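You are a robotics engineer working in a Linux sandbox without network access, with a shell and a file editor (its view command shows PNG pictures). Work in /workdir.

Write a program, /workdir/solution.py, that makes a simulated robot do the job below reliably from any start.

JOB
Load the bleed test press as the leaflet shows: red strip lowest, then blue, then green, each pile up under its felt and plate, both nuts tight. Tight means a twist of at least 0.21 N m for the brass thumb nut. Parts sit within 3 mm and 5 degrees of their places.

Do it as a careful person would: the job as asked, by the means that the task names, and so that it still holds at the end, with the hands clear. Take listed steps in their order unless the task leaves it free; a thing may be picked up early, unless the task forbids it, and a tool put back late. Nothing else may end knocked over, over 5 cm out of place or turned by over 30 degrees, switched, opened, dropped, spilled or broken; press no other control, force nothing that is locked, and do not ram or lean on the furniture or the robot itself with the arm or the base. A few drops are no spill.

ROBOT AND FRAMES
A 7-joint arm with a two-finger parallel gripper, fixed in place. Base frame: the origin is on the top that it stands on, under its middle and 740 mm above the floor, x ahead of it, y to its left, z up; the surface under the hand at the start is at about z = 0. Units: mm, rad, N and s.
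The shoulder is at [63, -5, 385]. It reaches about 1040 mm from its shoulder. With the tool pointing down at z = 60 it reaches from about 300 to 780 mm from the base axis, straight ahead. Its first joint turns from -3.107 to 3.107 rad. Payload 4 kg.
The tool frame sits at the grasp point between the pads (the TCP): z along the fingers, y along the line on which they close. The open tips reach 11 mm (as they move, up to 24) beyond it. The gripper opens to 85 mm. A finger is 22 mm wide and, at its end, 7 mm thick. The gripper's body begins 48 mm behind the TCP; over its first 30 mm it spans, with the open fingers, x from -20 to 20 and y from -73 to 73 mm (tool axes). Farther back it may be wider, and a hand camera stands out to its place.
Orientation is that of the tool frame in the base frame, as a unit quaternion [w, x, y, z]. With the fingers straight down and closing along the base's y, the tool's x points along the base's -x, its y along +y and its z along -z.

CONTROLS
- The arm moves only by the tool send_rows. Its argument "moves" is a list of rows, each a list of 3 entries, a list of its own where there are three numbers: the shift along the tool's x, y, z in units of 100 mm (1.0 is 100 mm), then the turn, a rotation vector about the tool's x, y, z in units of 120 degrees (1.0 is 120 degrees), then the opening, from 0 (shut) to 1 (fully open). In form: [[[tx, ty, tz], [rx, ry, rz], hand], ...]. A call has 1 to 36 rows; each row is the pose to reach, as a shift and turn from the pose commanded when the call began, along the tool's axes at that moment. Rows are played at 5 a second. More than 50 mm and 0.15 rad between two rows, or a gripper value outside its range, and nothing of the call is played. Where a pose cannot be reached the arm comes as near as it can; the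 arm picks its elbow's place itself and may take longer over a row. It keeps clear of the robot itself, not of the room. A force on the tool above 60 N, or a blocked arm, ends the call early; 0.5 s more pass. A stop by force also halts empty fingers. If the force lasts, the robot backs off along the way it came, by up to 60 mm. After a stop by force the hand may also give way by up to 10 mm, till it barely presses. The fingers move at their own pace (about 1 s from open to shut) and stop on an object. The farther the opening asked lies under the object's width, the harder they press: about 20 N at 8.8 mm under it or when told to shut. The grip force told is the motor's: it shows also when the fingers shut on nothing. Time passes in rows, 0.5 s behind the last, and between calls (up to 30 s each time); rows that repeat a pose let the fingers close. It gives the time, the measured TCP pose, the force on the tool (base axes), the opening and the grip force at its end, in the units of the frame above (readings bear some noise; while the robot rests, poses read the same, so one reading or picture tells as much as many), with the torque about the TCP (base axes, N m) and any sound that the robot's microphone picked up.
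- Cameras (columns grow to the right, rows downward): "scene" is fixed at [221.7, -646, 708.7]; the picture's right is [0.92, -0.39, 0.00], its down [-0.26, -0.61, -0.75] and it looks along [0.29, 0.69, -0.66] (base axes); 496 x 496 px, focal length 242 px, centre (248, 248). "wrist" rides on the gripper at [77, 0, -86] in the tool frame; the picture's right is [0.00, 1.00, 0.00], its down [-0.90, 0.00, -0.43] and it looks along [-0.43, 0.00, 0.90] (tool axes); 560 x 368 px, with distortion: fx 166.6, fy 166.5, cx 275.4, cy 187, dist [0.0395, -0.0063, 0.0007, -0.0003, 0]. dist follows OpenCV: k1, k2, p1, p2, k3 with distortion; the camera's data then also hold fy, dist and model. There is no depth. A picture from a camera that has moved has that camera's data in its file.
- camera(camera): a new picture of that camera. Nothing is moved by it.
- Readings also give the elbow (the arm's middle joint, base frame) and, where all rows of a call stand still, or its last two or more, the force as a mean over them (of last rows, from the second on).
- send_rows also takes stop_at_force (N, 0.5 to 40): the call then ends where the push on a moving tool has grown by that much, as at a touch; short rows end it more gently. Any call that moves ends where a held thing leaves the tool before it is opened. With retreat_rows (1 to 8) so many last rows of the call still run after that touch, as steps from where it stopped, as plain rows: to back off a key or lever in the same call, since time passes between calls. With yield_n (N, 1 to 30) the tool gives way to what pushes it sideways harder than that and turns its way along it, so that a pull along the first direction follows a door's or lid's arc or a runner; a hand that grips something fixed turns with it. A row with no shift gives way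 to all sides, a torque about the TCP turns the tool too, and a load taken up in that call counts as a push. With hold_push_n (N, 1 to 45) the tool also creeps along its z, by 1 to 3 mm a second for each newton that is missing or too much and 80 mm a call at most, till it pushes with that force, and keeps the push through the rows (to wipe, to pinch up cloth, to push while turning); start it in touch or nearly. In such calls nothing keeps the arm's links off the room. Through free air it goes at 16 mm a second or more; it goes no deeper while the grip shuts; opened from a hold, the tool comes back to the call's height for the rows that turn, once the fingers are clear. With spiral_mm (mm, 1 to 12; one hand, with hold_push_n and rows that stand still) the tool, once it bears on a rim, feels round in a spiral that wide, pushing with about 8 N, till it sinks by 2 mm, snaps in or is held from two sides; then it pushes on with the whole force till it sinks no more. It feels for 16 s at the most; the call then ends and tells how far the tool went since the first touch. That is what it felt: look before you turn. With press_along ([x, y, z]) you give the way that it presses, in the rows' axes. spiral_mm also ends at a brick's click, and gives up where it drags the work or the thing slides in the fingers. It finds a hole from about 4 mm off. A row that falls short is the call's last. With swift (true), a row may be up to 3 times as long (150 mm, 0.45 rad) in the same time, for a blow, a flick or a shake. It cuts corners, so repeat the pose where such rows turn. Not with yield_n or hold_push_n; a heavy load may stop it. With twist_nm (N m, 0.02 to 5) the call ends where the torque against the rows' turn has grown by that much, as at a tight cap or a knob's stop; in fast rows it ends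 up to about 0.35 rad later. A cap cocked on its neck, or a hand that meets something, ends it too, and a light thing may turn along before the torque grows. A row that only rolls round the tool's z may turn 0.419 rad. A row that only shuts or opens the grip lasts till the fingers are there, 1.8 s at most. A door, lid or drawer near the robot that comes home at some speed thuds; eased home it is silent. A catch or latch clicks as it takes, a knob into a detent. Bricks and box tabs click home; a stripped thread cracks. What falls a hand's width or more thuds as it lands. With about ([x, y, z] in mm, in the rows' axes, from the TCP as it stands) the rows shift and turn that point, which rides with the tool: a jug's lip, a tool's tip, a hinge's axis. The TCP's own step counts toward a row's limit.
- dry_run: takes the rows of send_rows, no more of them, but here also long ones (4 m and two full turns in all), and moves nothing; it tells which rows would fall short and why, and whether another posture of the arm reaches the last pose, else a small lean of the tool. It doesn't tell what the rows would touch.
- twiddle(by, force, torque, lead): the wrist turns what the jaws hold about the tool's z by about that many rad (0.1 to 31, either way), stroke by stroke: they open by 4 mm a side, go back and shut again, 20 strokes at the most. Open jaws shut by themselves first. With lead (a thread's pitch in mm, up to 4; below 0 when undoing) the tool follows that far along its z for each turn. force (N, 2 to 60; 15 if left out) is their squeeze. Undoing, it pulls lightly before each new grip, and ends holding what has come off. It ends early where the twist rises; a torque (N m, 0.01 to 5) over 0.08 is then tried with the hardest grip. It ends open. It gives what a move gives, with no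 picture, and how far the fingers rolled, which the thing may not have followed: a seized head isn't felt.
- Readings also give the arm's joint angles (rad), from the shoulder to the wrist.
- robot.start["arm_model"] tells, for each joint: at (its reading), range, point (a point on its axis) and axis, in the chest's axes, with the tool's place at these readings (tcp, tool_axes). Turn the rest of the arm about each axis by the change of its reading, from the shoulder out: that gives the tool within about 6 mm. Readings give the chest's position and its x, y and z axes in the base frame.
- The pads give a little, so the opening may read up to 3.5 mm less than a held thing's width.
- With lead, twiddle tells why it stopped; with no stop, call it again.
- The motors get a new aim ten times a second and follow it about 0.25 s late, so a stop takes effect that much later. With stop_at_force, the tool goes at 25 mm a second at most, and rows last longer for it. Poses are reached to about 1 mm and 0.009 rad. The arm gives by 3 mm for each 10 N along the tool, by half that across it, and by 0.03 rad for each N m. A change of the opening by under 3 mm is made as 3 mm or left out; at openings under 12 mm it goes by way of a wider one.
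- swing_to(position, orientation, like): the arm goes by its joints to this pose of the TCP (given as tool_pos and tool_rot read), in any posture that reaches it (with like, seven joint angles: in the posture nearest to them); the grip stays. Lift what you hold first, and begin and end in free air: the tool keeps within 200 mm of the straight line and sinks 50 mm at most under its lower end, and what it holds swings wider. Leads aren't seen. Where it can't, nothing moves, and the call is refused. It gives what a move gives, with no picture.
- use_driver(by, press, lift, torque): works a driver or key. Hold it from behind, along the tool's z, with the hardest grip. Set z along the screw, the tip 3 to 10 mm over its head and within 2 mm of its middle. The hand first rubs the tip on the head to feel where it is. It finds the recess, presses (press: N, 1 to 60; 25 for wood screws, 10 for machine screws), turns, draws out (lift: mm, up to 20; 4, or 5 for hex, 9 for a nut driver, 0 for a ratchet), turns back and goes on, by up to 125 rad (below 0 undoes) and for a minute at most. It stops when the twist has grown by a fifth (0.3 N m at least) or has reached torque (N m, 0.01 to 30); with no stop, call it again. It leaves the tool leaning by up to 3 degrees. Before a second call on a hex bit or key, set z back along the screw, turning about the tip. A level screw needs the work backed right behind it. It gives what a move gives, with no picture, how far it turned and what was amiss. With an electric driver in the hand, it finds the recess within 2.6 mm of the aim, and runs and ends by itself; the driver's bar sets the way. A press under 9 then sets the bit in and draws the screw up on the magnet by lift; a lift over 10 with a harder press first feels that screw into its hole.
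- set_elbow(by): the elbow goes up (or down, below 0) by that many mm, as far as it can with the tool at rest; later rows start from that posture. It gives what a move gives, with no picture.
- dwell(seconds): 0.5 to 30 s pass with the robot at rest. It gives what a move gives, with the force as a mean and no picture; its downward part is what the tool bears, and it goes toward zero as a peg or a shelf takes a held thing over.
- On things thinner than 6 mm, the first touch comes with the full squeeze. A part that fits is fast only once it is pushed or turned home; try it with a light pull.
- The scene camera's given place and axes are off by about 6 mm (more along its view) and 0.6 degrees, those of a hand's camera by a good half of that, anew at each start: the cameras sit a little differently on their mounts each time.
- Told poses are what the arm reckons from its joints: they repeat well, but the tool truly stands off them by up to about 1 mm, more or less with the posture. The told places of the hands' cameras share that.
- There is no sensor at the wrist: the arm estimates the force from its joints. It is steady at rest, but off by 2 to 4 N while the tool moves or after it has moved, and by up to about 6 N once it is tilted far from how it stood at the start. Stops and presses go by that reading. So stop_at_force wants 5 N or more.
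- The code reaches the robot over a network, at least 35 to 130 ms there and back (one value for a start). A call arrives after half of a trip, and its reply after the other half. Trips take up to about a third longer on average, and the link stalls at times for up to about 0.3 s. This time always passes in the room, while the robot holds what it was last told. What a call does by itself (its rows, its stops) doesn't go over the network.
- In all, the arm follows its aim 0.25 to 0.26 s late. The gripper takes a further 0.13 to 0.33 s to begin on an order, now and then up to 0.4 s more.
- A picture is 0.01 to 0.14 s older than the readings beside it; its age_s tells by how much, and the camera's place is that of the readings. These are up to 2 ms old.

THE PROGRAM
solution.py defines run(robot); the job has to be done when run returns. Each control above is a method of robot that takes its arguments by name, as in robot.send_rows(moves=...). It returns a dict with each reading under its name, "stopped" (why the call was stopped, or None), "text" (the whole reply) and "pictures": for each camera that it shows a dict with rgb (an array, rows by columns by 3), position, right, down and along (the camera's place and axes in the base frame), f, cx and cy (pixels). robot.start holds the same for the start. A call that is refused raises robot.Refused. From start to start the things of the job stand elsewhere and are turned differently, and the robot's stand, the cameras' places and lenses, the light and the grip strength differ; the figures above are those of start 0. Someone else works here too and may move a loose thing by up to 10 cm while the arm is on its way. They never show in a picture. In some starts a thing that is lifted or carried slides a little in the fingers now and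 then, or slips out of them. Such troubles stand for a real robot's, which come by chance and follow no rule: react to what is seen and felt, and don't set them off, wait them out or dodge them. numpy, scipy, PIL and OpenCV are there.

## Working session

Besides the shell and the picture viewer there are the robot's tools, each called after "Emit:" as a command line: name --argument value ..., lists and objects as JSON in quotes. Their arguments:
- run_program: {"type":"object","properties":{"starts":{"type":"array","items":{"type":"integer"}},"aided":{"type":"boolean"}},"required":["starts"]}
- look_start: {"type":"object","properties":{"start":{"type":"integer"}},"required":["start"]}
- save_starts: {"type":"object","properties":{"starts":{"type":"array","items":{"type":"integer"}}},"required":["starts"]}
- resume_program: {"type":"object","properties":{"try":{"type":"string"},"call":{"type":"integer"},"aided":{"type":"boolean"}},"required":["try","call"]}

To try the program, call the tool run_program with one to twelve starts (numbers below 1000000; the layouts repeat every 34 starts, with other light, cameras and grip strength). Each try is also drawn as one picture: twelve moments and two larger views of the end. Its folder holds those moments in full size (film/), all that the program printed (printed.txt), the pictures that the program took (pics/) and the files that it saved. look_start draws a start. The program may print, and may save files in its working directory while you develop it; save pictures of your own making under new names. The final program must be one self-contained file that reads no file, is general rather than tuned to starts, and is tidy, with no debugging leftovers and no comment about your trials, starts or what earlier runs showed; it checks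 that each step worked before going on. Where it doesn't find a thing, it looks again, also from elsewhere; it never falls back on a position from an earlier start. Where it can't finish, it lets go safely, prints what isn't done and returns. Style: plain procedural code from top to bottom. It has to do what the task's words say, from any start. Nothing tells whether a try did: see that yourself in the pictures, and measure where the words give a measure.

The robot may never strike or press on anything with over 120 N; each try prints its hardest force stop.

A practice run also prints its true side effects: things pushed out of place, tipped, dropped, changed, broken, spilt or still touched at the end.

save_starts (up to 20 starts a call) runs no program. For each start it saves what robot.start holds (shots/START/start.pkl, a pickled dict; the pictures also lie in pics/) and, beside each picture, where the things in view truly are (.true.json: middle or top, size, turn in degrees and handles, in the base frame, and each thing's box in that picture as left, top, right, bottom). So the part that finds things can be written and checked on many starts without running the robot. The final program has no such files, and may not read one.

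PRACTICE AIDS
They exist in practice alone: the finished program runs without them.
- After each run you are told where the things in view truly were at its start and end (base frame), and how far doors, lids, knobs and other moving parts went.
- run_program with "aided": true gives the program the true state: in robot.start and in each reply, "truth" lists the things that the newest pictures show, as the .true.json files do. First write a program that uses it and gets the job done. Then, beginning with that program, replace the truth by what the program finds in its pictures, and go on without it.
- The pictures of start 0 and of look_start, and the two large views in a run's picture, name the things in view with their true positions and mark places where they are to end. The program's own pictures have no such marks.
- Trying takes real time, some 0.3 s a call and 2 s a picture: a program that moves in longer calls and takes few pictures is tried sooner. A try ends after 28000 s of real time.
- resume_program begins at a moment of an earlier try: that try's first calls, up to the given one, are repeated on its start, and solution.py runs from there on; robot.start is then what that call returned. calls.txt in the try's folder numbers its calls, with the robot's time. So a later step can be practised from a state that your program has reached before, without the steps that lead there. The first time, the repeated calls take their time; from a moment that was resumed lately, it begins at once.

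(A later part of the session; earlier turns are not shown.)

View /workdir/pics/sc0.png

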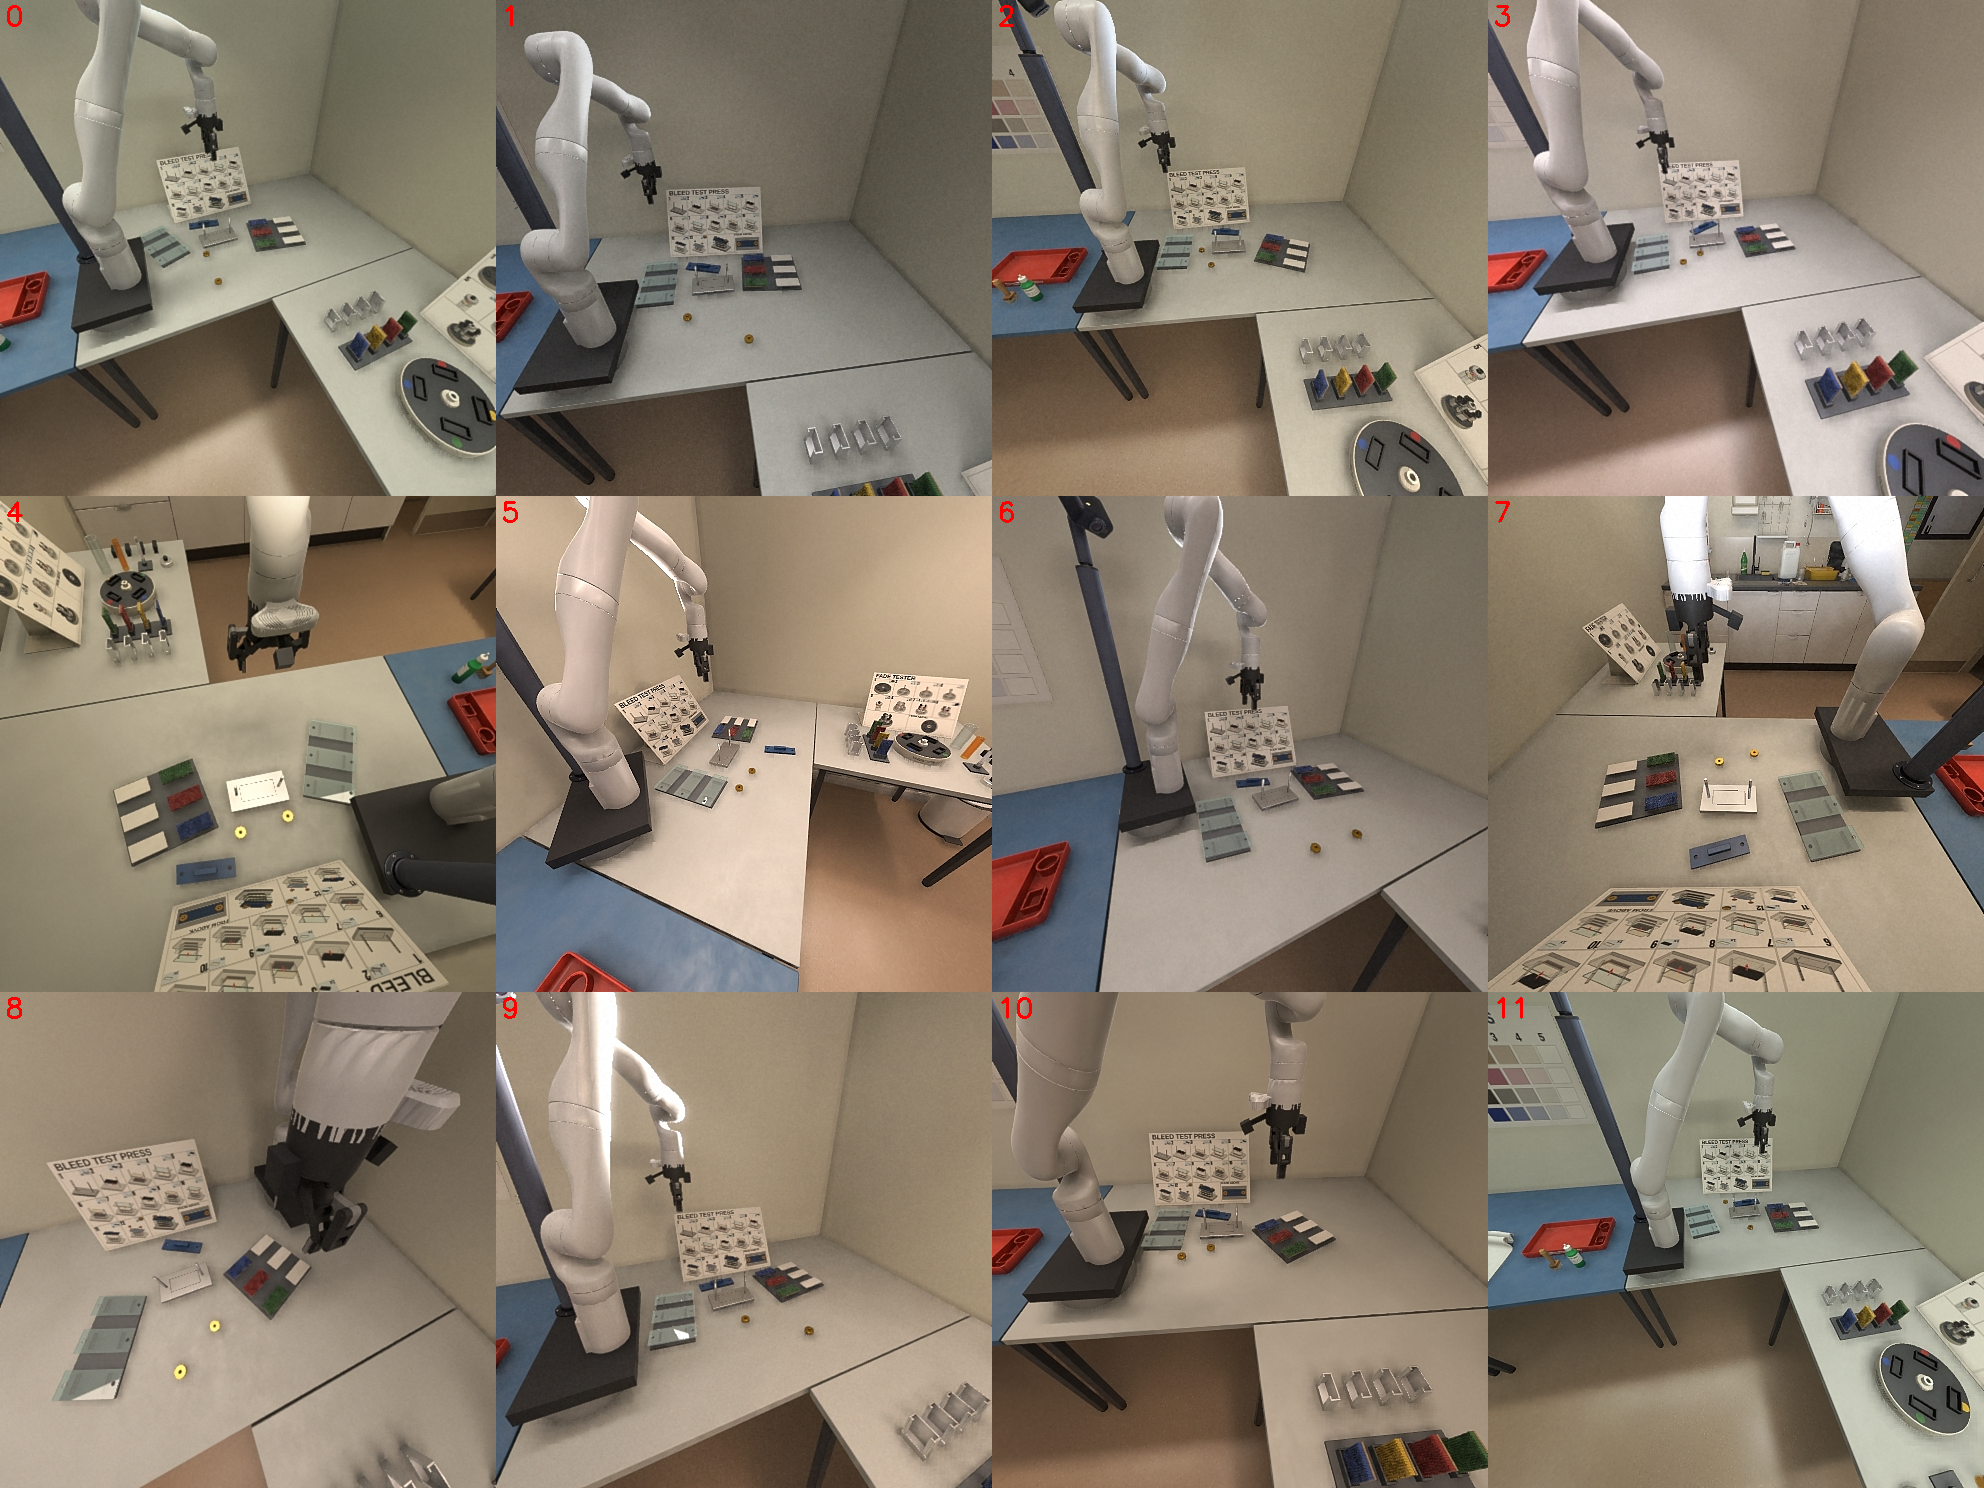

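View /workdir/pics/sc1.png

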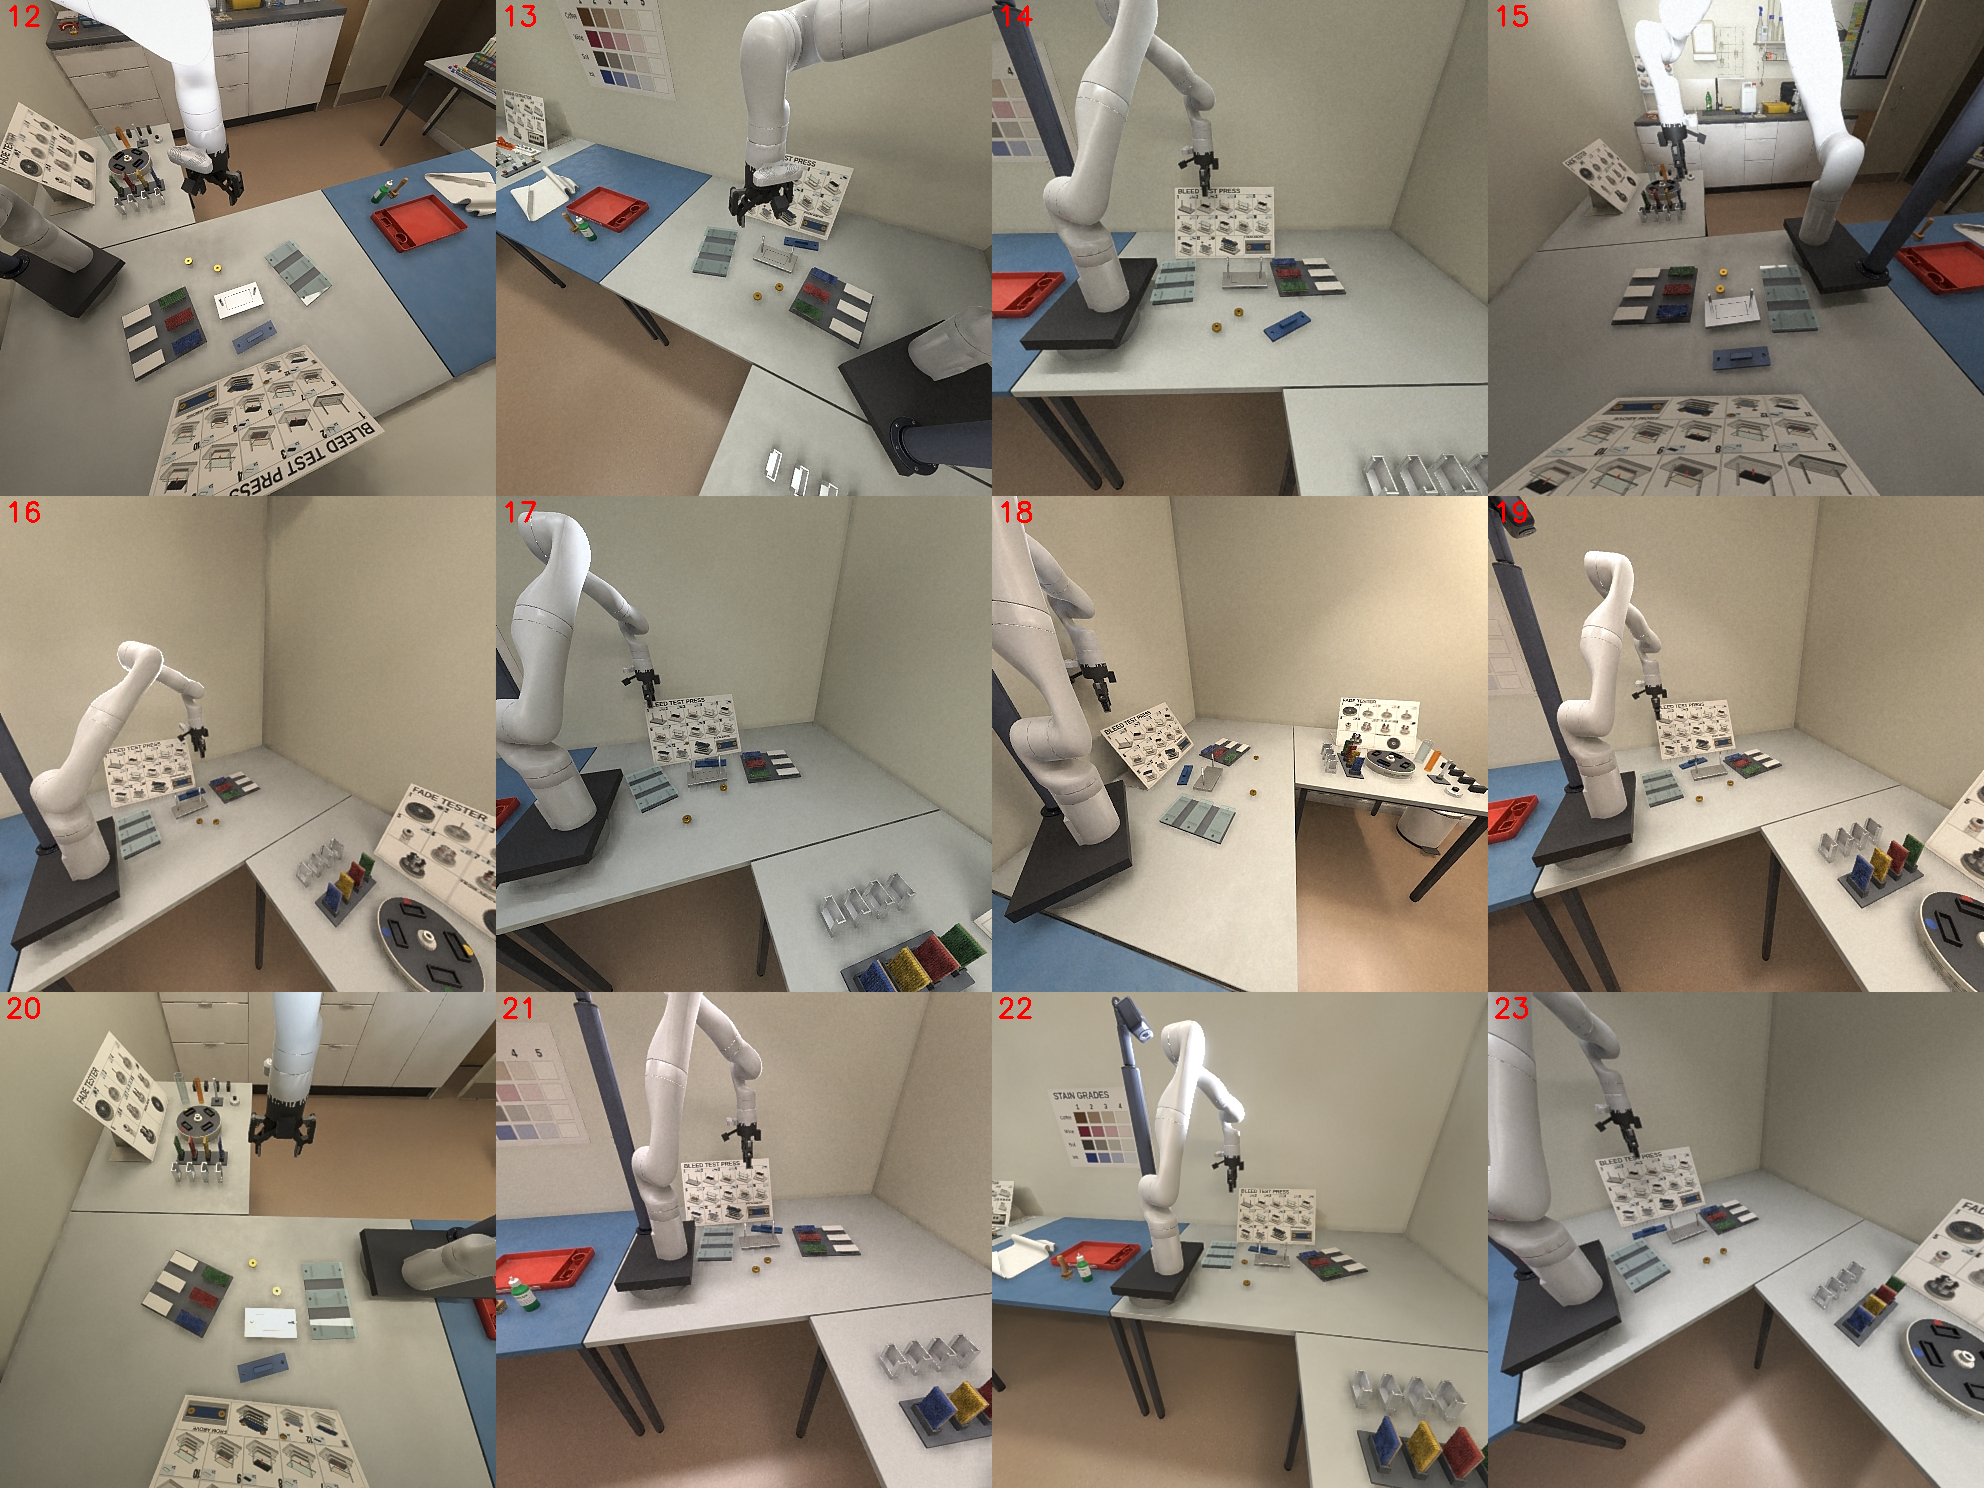

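View /workdir/pics/sc2.png

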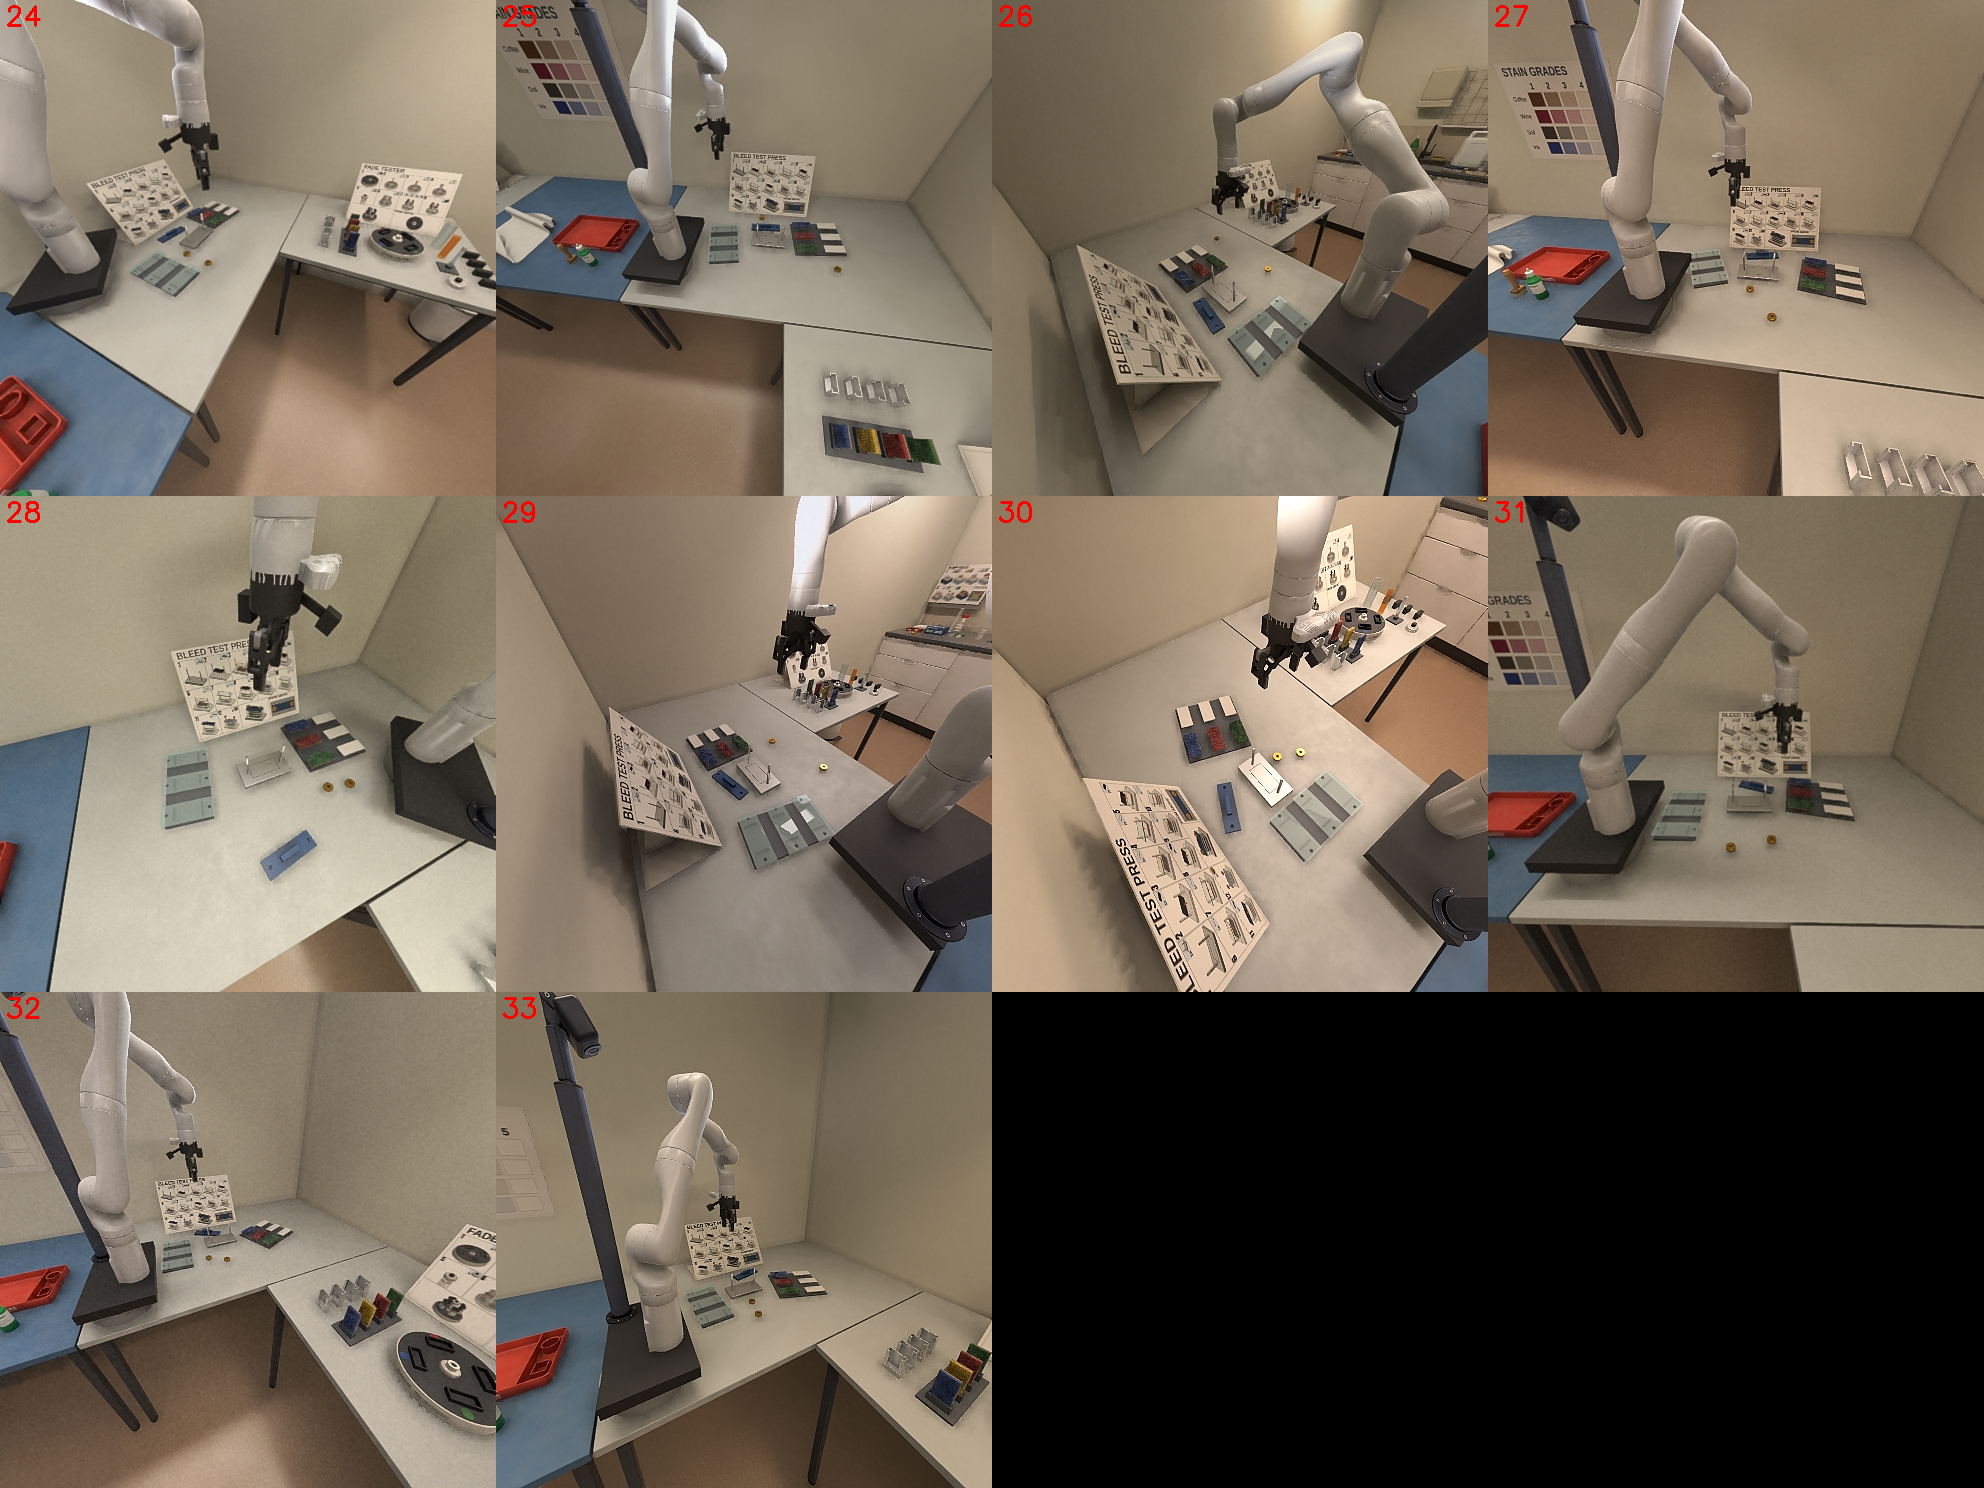

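```bash
cd /workdir; python3 - <<'E'
import pickle,numpy as np
from scipy.spatial.transform import Rotation as Ro
np.set_printoptions(precision=3,suppress=True,linewidth=200)
for s in range(34):
    d=pickle.load(open(f'shots/{s}/start.pkl','rb'))
    q=d['tool_rot'];R=Ro.from_quat([q[1],q[2],q[3],q[0]]).as_matrix()
    w=d['pictures']['wrist'];c=d['pictures']['scene']
    print(s,R.T@(w['position']-d['tool_pos']),R.T@w['along'],w['rgb'].shape,w['f'],w['cx'],w['cy'],w['dist'],'|',c['f'],c['rgb'].shape,c.get('dist'),'yaw',round(np.degrees(np.arctan2(R[1,0],R[0,0]))),np.array(d['joint angles']), np.array(d['chest position']))
E
python3 - <<'E'
import cv2,numpy as np,pickle
ims=[]
for s in range(34):
    d=pickle.load(open(f'/workdir/shots/{s}/start.pkl','rb'))
    im=d['pictures']['wrist']['rgb'][:,:,::-1].copy()
    cv2.putText(im,str(s),(5,25),0,0.9,(0,0,255),2)
    ims.append(im)
ims+= [ims[0]*0]*2
for k in range(3):
    cv2.imwrite(f'/workdir/pics/wr{k}.png',np.vstack([np.hstack(ims[k*12+r*3:k*12+r*3+3]) for r in range(4)]))
E
```

```text
0 [ 76.998  -0.954 -85.8  ] [-0.429  0.002  0.903] (368, 560, 3) 166.6 275.4 187.0 [ 0.04  -0.006  0.001 -0.     0.   ] | 241.8 (496, 496, 3) None yaw 180 [ 0.517  0.49  -0.187  1.395  0.091  1.264  2.431] [  0.2   0.  384.6]
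1 [ 77.097  -1.383 -85.503] [-0.431 -0.001  0.902] (368, 560, 3) 166.6 275.4 187.0 [ 0.04  -0.006  0.001 -0.     0.   ] | 256.0 (496, 496, 3) None yaw 180 [ 1.431  0.641  0.094  1.389 -0.063  1.114  1.813] [ -0.3  -0.1 385. ]
2 [ 77.599  -0.755 -85.5  ] [-0.431  0.002  0.902] (368, 560, 3) 166.6 275.4 187.0 [ 0.04  -0.006  0.001 -0.     0.   ] | 233.7 (496, 496, 3) None yaw 180 [ 1.241  0.368 -0.087  1.595  0.035  1.18   1.805] [ -0.2  -0.1 385. ]
3 [ 76.698  -1.181 -86.002] [-0.43  -0.002  0.903] (368, 560, 3) 166.6 275.4 187.0 [ 0.04  -0.006  0.001 -0.     0.   ] | 206.2 (496, 496, 3) None yaw 180 [ 0.867  0.361 -0.129  1.822  0.054  0.96   2.122] [ -0.  -0. 385.]
4 [ 76.029   0.124 -85.752] [-0.429 -0.001  0.903] (368, 560, 3) 166.6 275.4 187.0 [ 0.04  -0.006  0.001 -0.     0.   ] | 255.2 (496, 496, 3) None yaw -180 [ 0.74   0.555 -0.206  1.452  0.119  1.145  2.178] [  0.2  -0.2 384.8]
5 [ 75.601  -0.349 -85.6  ] [-0.43   0.001  0.903] (368, 560, 3) 166.6 275.4 187.0 [ 0.04  -0.006  0.001 -0.     0.   ] | 190.1 (496, 496, 3) None yaw -180 [ 0.616  0.527 -0.19   1.449  0.103  1.175  2.321] [  0.   -0.2 384.8]
6 [ 75.529   0.229 -85.752] [-0.43   0.002  0.903] (368, 560, 3) 166.6 275.4 187.0 [ 0.04  -0.006  0.001 -0.     0.   ] | 211.4 (496, 496, 3) None yaw -180 [-0.363  0.356 -0.888  1.85   0.316  1.082  2.498] [ -0.    0.2 384.8]
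7 [ 76.801   0.619 -86.099] [-0.429  0.001  0.904] (368, 560, 3) 166.6 275.4 187.0 [ 0.04  -0.006  0.001 -0.     0.   ] | 203.2 (496, 496, 3) None yaw 180 [-0.658  0.679 -1.21   1.63   0.654  1.299  2.475] [ -0.1  -0.1 384.8]
8 [ 78.8   0.  -85.5] [-0.433  0.001  0.901] (368, 560, 3) 166.6 275.4 187.0 [ 0.04  -0.006  0.001 -0.     0.   ] | 166.2 (496, 496, 3) None yaw 180 [ 0.993  0.34  -0.075  1.646  0.028  1.154  2.066] [  0.1  -0.1 384.6]
9 [ 76.1   1.4 -85.7] [-0.431  0.001  0.902] (368, 560, 3) 166.6 275.4 187.0 [ 0.04  -0.006  0.001 -0.     0.   ] | 221.0 (496, 496, 3) None yaw 180 [ 0.88   0.281 -0.099  1.751  0.031  1.112  2.152] [  0.    0.  384.9]
10 [ 75.431   0.469 -85.85 ] [-0.429  0.002  0.903] (368, 560, 3) 166.6 275.4 187.0 [ 0.04  -0.006  0.001 -0.     0.   ] | 232.1 (496, 496, 3) None yaw 180 [-0.431  0.738 -1.051  1.504  0.654  1.279  2.44 ] [ -0.1   0.  384.8]
11 [ 75.901   0.348 -85.5  ] [-0.43  -0.     0.903] (368, 560, 3) 166.6 275.4 187.0 [ 0.04  -0.006  0.001 -0.     0.   ] | 211.3 (496, 496, 3) None yaw 180 [ 0.258  0.515 -0.442  1.4    0.222  1.276  2.426] [  0.1   0.1 384.7]
12 [ 77.4   1.1 -85.8] [-0.431 -0.     0.902] (368, 560, 3) 166.6 275.4 187.0 [ 0.04  -0.006  0.001 -0.     0.   ] | 194.8 (496, 496, 3) None yaw 180 [-0.911  0.538  0.07   1.424 -0.038  1.182 -2.155] [ -0.   -0.1 384.9]
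13 [ 76.703   1.176 -85.503] [-0.432  0.002  0.902] (368, 560, 3) 166.6 275.4 187.0 [ 0.04  -0.006  0.001 -0.     0.   ] | 223.9 (496, 496, 3) None yaw 180 [ 0.646  0.496 -0.099  1.395  0.052  1.255  2.391] [ -0.1   0.  384.8]
14 [ 75.9  -1.2 -85.7] [-0.432 -0.001  0.902] (368, 560, 3) 166.6 275.4 187.0 [ 0.04  -0.006  0.001 -0.     0.   ] | 241.1 (496, 496, 3) None yaw 180 [ 1.014  0.564 -0.127  1.543  0.079  1.042  1.981] [ -0.    0.  384.9]
15 [ 75.928   0.3   -85.852] [-0.429 -0.001  0.903] (368, 560, 3) 166.6 275.4 187.0 [ 0.04  -0.006  0.001 -0.     0.   ] | 192.1 (496, 496, 3) None yaw 180 [-0.11   0.559  0.529  1.553 -0.302  1.112 -2.435] [  0.1   0.  384.9]
16 [ 76.3   1.3 -85.9] [-0.429  0.001  0.903] (368, 560, 3) 166.6 275.4 187.0 [ 0.04  -0.006  0.001 -0.     0.   ] | 202.7 (496, 496, 3) None yaw 180 [ 0.384  0.757 -0.305  1.304  0.232  1.114  2.429] [ -0.1   0.  384.9]
17 [ 77.5   0.4 -85.8] [-0.431  0.001  0.902] (368, 560, 3) 166.6 275.4 187.0 [ 0.04  -0.006  0.001 -0.     0.   ] | 202.6 (496, 496, 3) None yaw 180 [ 1.175  0.62  -0.089  1.475  0.059  1.049  1.866] [  0.    0.1 384.9]
18 [ 74.    0.2 -82.4] [-0.43   0.003  0.903] (368, 560, 3) 166.6 275.4 187.0 [ 0.04  -0.006  0.001 -0.     0.   ] | 185.3 (496, 496, 3) None yaw 180 [ 1.288  0.182 -0.061  1.84   0.012  1.121  1.787] [  0.1  -0.1 384.8]
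19 [ 77.097  -1.383 -85.803] [-0.431 -0.001  0.902] (368, 560, 3) 166.6 275.4 187.0 [ 0.04  -0.006  0.001 -0.     0.   ] | 219.8 (496, 496, 3) None yaw 180 [ 1.096  0.56  -0.129  1.618  0.084  0.967  1.887] [  0.1  -0.2 384.7]
20 [ 77.002   0.675 -85.602] [-0.429  0.001  0.903] (368, 560, 3) 166.6 275.4 187.0 [ 0.04  -0.006  0.001 -0.     0.   ] | 211.1 (496, 496, 3) None yaw 180 [-2.065  0.522  0.045  1.443 -0.024  1.175 -1.03 ] [ -0.1   0.1 384.9]
21 [ 75.9   1.2 -85.7] [-0.429 -0.002  0.904] (368, 560, 3) 166.6 275.4 187.0 [ 0.04  -0.006  0.001 -0.     0.   ] | 233.7 (496, 496, 3) None yaw 180 [ 0.672  0.363 -0.148  1.773  0.063  1.011  2.297] [ -0.2   0.1 384.8]
22 [ 76.502   0.747 -85.9  ] [-0.431  0.     0.902] (368, 560, 3) 166.6 275.4 187.0 [ 0.04  -0.006  0.001 -0.     0.   ] | 220.5 (496, 496, 3) None yaw 180 [ 1.117  0.4   -0.084  1.689  0.038  1.052  1.929] [  0.1  -0.1 384.8]
23 [ 77.031   0.946 -85.754] [-0.43   0.001  0.903] (368, 560, 3) 166.6 275.4 187.0 [ 0.04  -0.006  0.001 -0.     0.   ] | 196.2 (496, 496, 3) None yaw 180 [ 0.85   0.56  -0.182  1.433  0.106  1.157  2.094] [  0.1  -0.1 384.8]
24 [ 78.099  -0.312 -85.4  ] [-0.432  0.001  0.902] (368, 560, 3) 166.6 275.4 187.0 [ 0.04  -0.006  0.001 -0.     0.   ] | 194.6 (496, 496, 3) None yaw 180 [ 0.503  0.417  0.906  1.679 -0.347  1.215 -2.662] [ -0.1  -0.  384.8]
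25 [ 77.899  -0.456 -85.9  ] [-0.431  0.002  0.902] (368, 560, 3) 166.6 275.4 187.0 [ 0.04  -0.006  0.001 -0.     0.   ] | 204.1 (496, 496, 3) None yaw 180 [ 1.227  0.414 -0.136  1.665  0.063  1.066  1.759] [  0.    0.1 384.9]
26 [ 77.728   0.1   -85.856] [-0.431 -0.001  0.902] (368, 560, 3) 166.6 275.4 187.0 [ 0.04  -0.006  0.001 -0.     0.   ] | 188.9 (496, 496, 3) None yaw 180 [-0.473  0.888 -1.031  1.452  0.782  1.243  2.494] [ -0.1   0.1 384.7]
27 [ 76.199  -0.752 -85.7  ] [-0.429 -0.001  0.903] (368, 560, 3) 166.6 275.4 187.0 [ 0.04  -0.006  0.001 -0.     0.   ] | 221.9 (496, 496, 3) None yaw 180 [ 0.88   0.358 -0.15   1.857  0.066  0.93   2.08 ] [ -0.1  -0.1 384.8]
28 [ 74.958   0.421 -85.9  ] [-0.43  -0.     0.903] (368, 560, 3) 166.6 275.4 187.0 [ 0.04  -0.006  0.001 -0.     0.   ] | 187.3 (496, 496, 3) None yaw 180 [-0.093  0.557 -0.773  1.497  0.4    1.248  2.41 ] [  0.    0.2 384.8]
29 [ 75.701  -0.277 -85.601] [-0.431  0.002  0.903] (368, 560, 3) 166.6 275.4 187.0 [ 0.04  -0.006  0.001 -0.     0.   ] | 193.4 (496, 496, 3) None yaw -180 [-0.572  0.553 -1.073  1.618  0.501  1.276  2.555] [  0.    0.1 384.9]
30 [ 75.998  -1.024 -85.798] [-0.429 -0.002  0.903] (368, 560, 3) 166.6 275.4 187.0 [ 0.04  -0.006  0.001 -0.     0.   ] | 253.0 (496, 496, 3) None yaw 180 [-0.101  0.614 -0.738  1.491  0.429  1.204  2.44 ] [ -0.    0.1 384.9]
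31 [ 76.9  -1.  -85.9] [-0.431 -0.001  0.902] (368, 560, 3) 166.6 275.4 187.0 [ 0.04  -0.006  0.001 -0.     0.   ] | 227.9 (496, 496, 3) None yaw 180 [ 0.093  0.726 -0.569  1.461  0.419  1.077  2.396] [ -0.1   0.  384.9]
32 [ 77.7   0.8 -85.7] [-0.43  -0.001  0.903] (368, 560, 3) 166.6 275.4 187.0 [ 0.04  -0.006  0.001 -0.     0.   ] | 198.4 (496, 496, 3) None yaw 180 [ 0.707  0.34  -0.152  1.691  0.058  1.115  2.265] [ -0.    0.1 384.7]
33 [ 75.6   0.4 -85.6] [-0.43  -0.001  0.903] (368, 560, 3) 166.6 275.4 187.0 [ 0.04  -0.006  0.001 -0.     0.   ] | 206.4 (496, 496, 3) None yaw 180 [ 0.792  0.55  -0.028  1.489  0.017  1.103  2.318] [  0.1  -0.2 384.9]
```

View /workdir/pics/wr0.png

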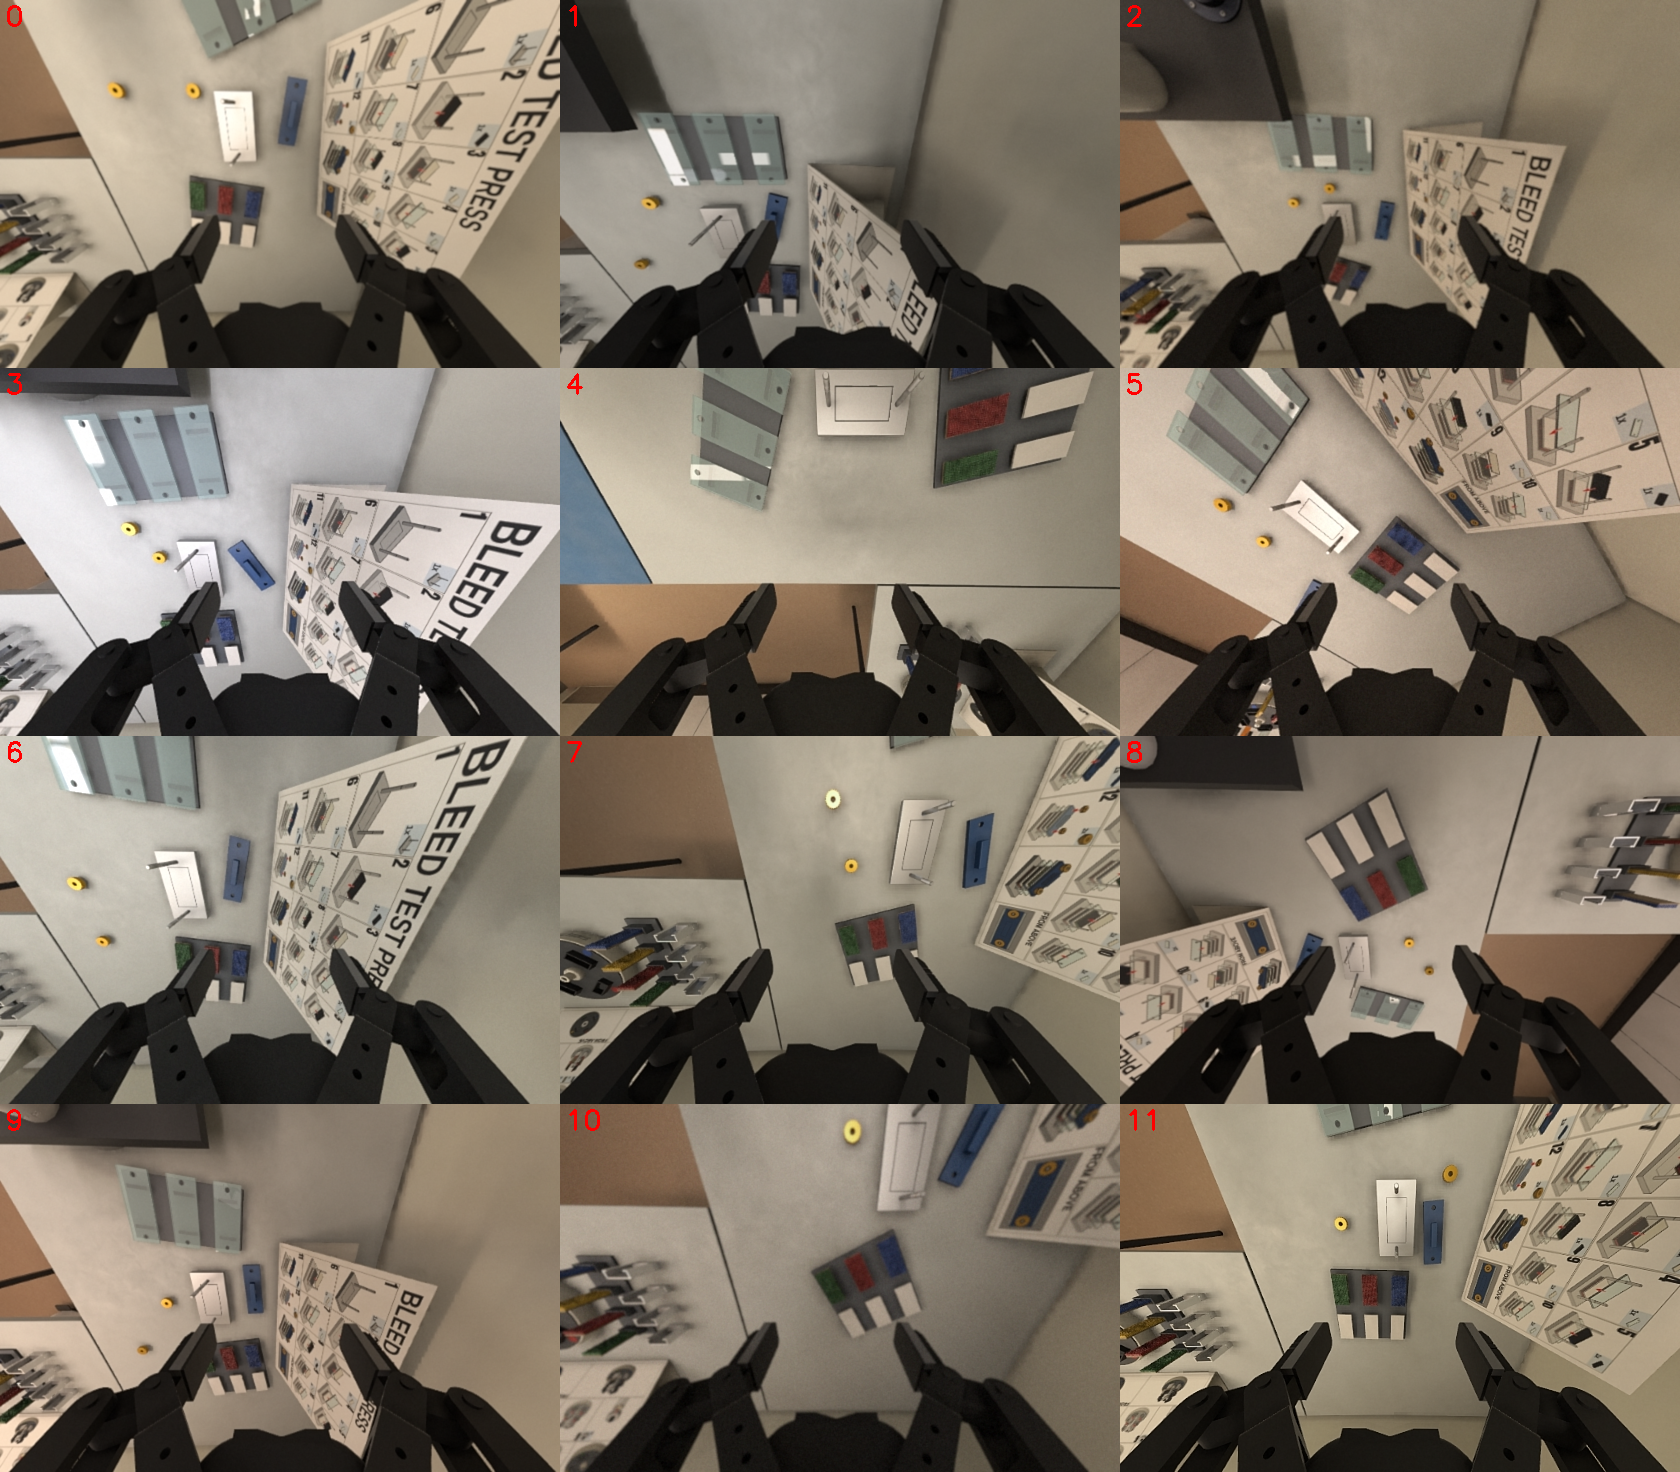

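```bash
cd /workdir; cat > devlib.py <<'E'
import pickle
import numpy as np
import cv2
from scipy.spatial.transform import Rotation as Ro
np.set_printoptions(precision=2,suppress=True,linewidth=200)
S={}
def Rq(q): return Ro.from_quat([q[1],q[2],q[3],q[0]]).as_matrix()
def qR(R):
    q=Ro.from_matrix(R).as_quat(); return [float(q[3]),float(q[0]),float(q[1]),float(q[2])]
def down(yaw):
    c,s=np.cos(yaw),np.sin(yaw)
    return np.array([[c,s,0],[s,-c,0],[0,0,-1.]])
def init(robot):
    S['robot']=robot; S['r']=robot.start
    S['p']=np.array(robot.start['tool_pos'],float); S['R']=Rq(robot.start['tool_rot']); S['h']=min(1,robot.start['opening']/85)
    S['log']=[]
def sync():
    S['p']=np.array(S['r']['tool_pos'],float); S['R']=Rq(S['r']['tool_rot'])
def go(p=None,R=None,h=None,step=40.,astep=0.14,hold=0,**kw):
    p=S['p'] if p is None else np.array(p,float); R=S['R'] if R is None else R; h=S['h'] if h is None else h
    while True:
        d=S['R'].T@(p-S['p']); w=Ro.from_matrix(S['R'].T@R).as_rotvec()
        n=max(1,int(np.ceil(max(np.linalg.norm(d)/step,np.linalg.norm(w)/astep))))
        m=min(n,36-hold)
        rows=[[list(map(float,d*k/n/100)),list(map(float,w*k/n/np.radians(120))),float(h)] for k in range(1,m+1)]
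        if m==n: rows+=[rows[-1]]*hold
        r=S['robot'].send_rows(moves=rows,**kw); S['r']=r
        S['p']=S['p']+S['R']@d*m/n; S['R']=S['R']@Ro.from_rotvec(w*m/n).as_matrix(); S['h']=h
        if r['stopped']:
            print('STOP',r['stopped']); sync(); break
        if m==n: break
    return r
def show(tag=''):
    r=S['r']; print(tag,'t',r['t'],'pos',np.array(r['tool_pos']),'err',np.array(r['tool_pos'])-S['p'],np.degrees(Ro.from_matrix(Rq(r['tool_rot'])@S['R'].T).as_rotvec()),'F',r['ft_force'],'T',r['ft_torque'],'op',r['opening'],r['grip_force'],'q',np.array(r['joint angles']))
def snap(name,cam='wrist'):
    r=S['robot'].camera(camera=cam)
    pic=r['pictures'][cam]
    cv2.imwrite(f'my_{name}.png',pic['rgb'][:,:,::-1])
    pickle.dump(dict(pic=pic,r={k:v for k,v in r.items() if k!='pictures'},last={k:v for k,v in S['r'].items() if k!='pictures'}),open(f'my_{name}.pkl','wb'))
    return r
def campose(c,R): return np.array(c,float)-R@np.array([77,0,-86.])
E
cat devlib.py > solution.py; cat >> solution.py <<'E'
def run(robot):
    init(robot)
    print(robot.start['truth'][:2])
    r=go([430,200,300]); print(r['text']); print(list(r.keys()), list(r['pictures'].keys()))
    r=snap('a'); print(r['text']); print(list(r.keys()))
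    go([430,200,300],down(-np.pi/2)); show()
    R=Ro.from_rotvec([np.radians(35),0,0]).as_matrix()@down(-np.pi/2)
    for i,c in enumerate([(473,270,280),(370,300,270),(470,300,270),(570,300,270),(570,260,190),(470,260,200),(370,260,190)]):
        go(campose(c,R),R); show(); snap(f'leaf{i}')
    go([430,200,250],down(-np.pi/2)); show()
    go([430,200,150],down(-np.pi/2)); show(); snap('press0')
    go([430,270,130],down(-np.pi/2)); show(); snap('press1')
    go([430,200,150],down(-np.pi/2))
    go([430,200,150],down(np.pi)); show(); snap('press2')
    go([430,330,150],down(np.pi)); go([440,330,70],down(np.pi)); show(); snap('bar')
    go([440,330,150]);go([390,100,150]);go([390,100,40]);show(); snap('nut')
    go([390,100,150]);go([660,146,150]);go([660,146,60]);show(); snap('strip')
    go([760,120,60]);show(); snap('felt')
    go([660,146,160]);go([240,244,160]);go([240,244,80]);show(); snap('plate')
E
```

```text
(no output)
```

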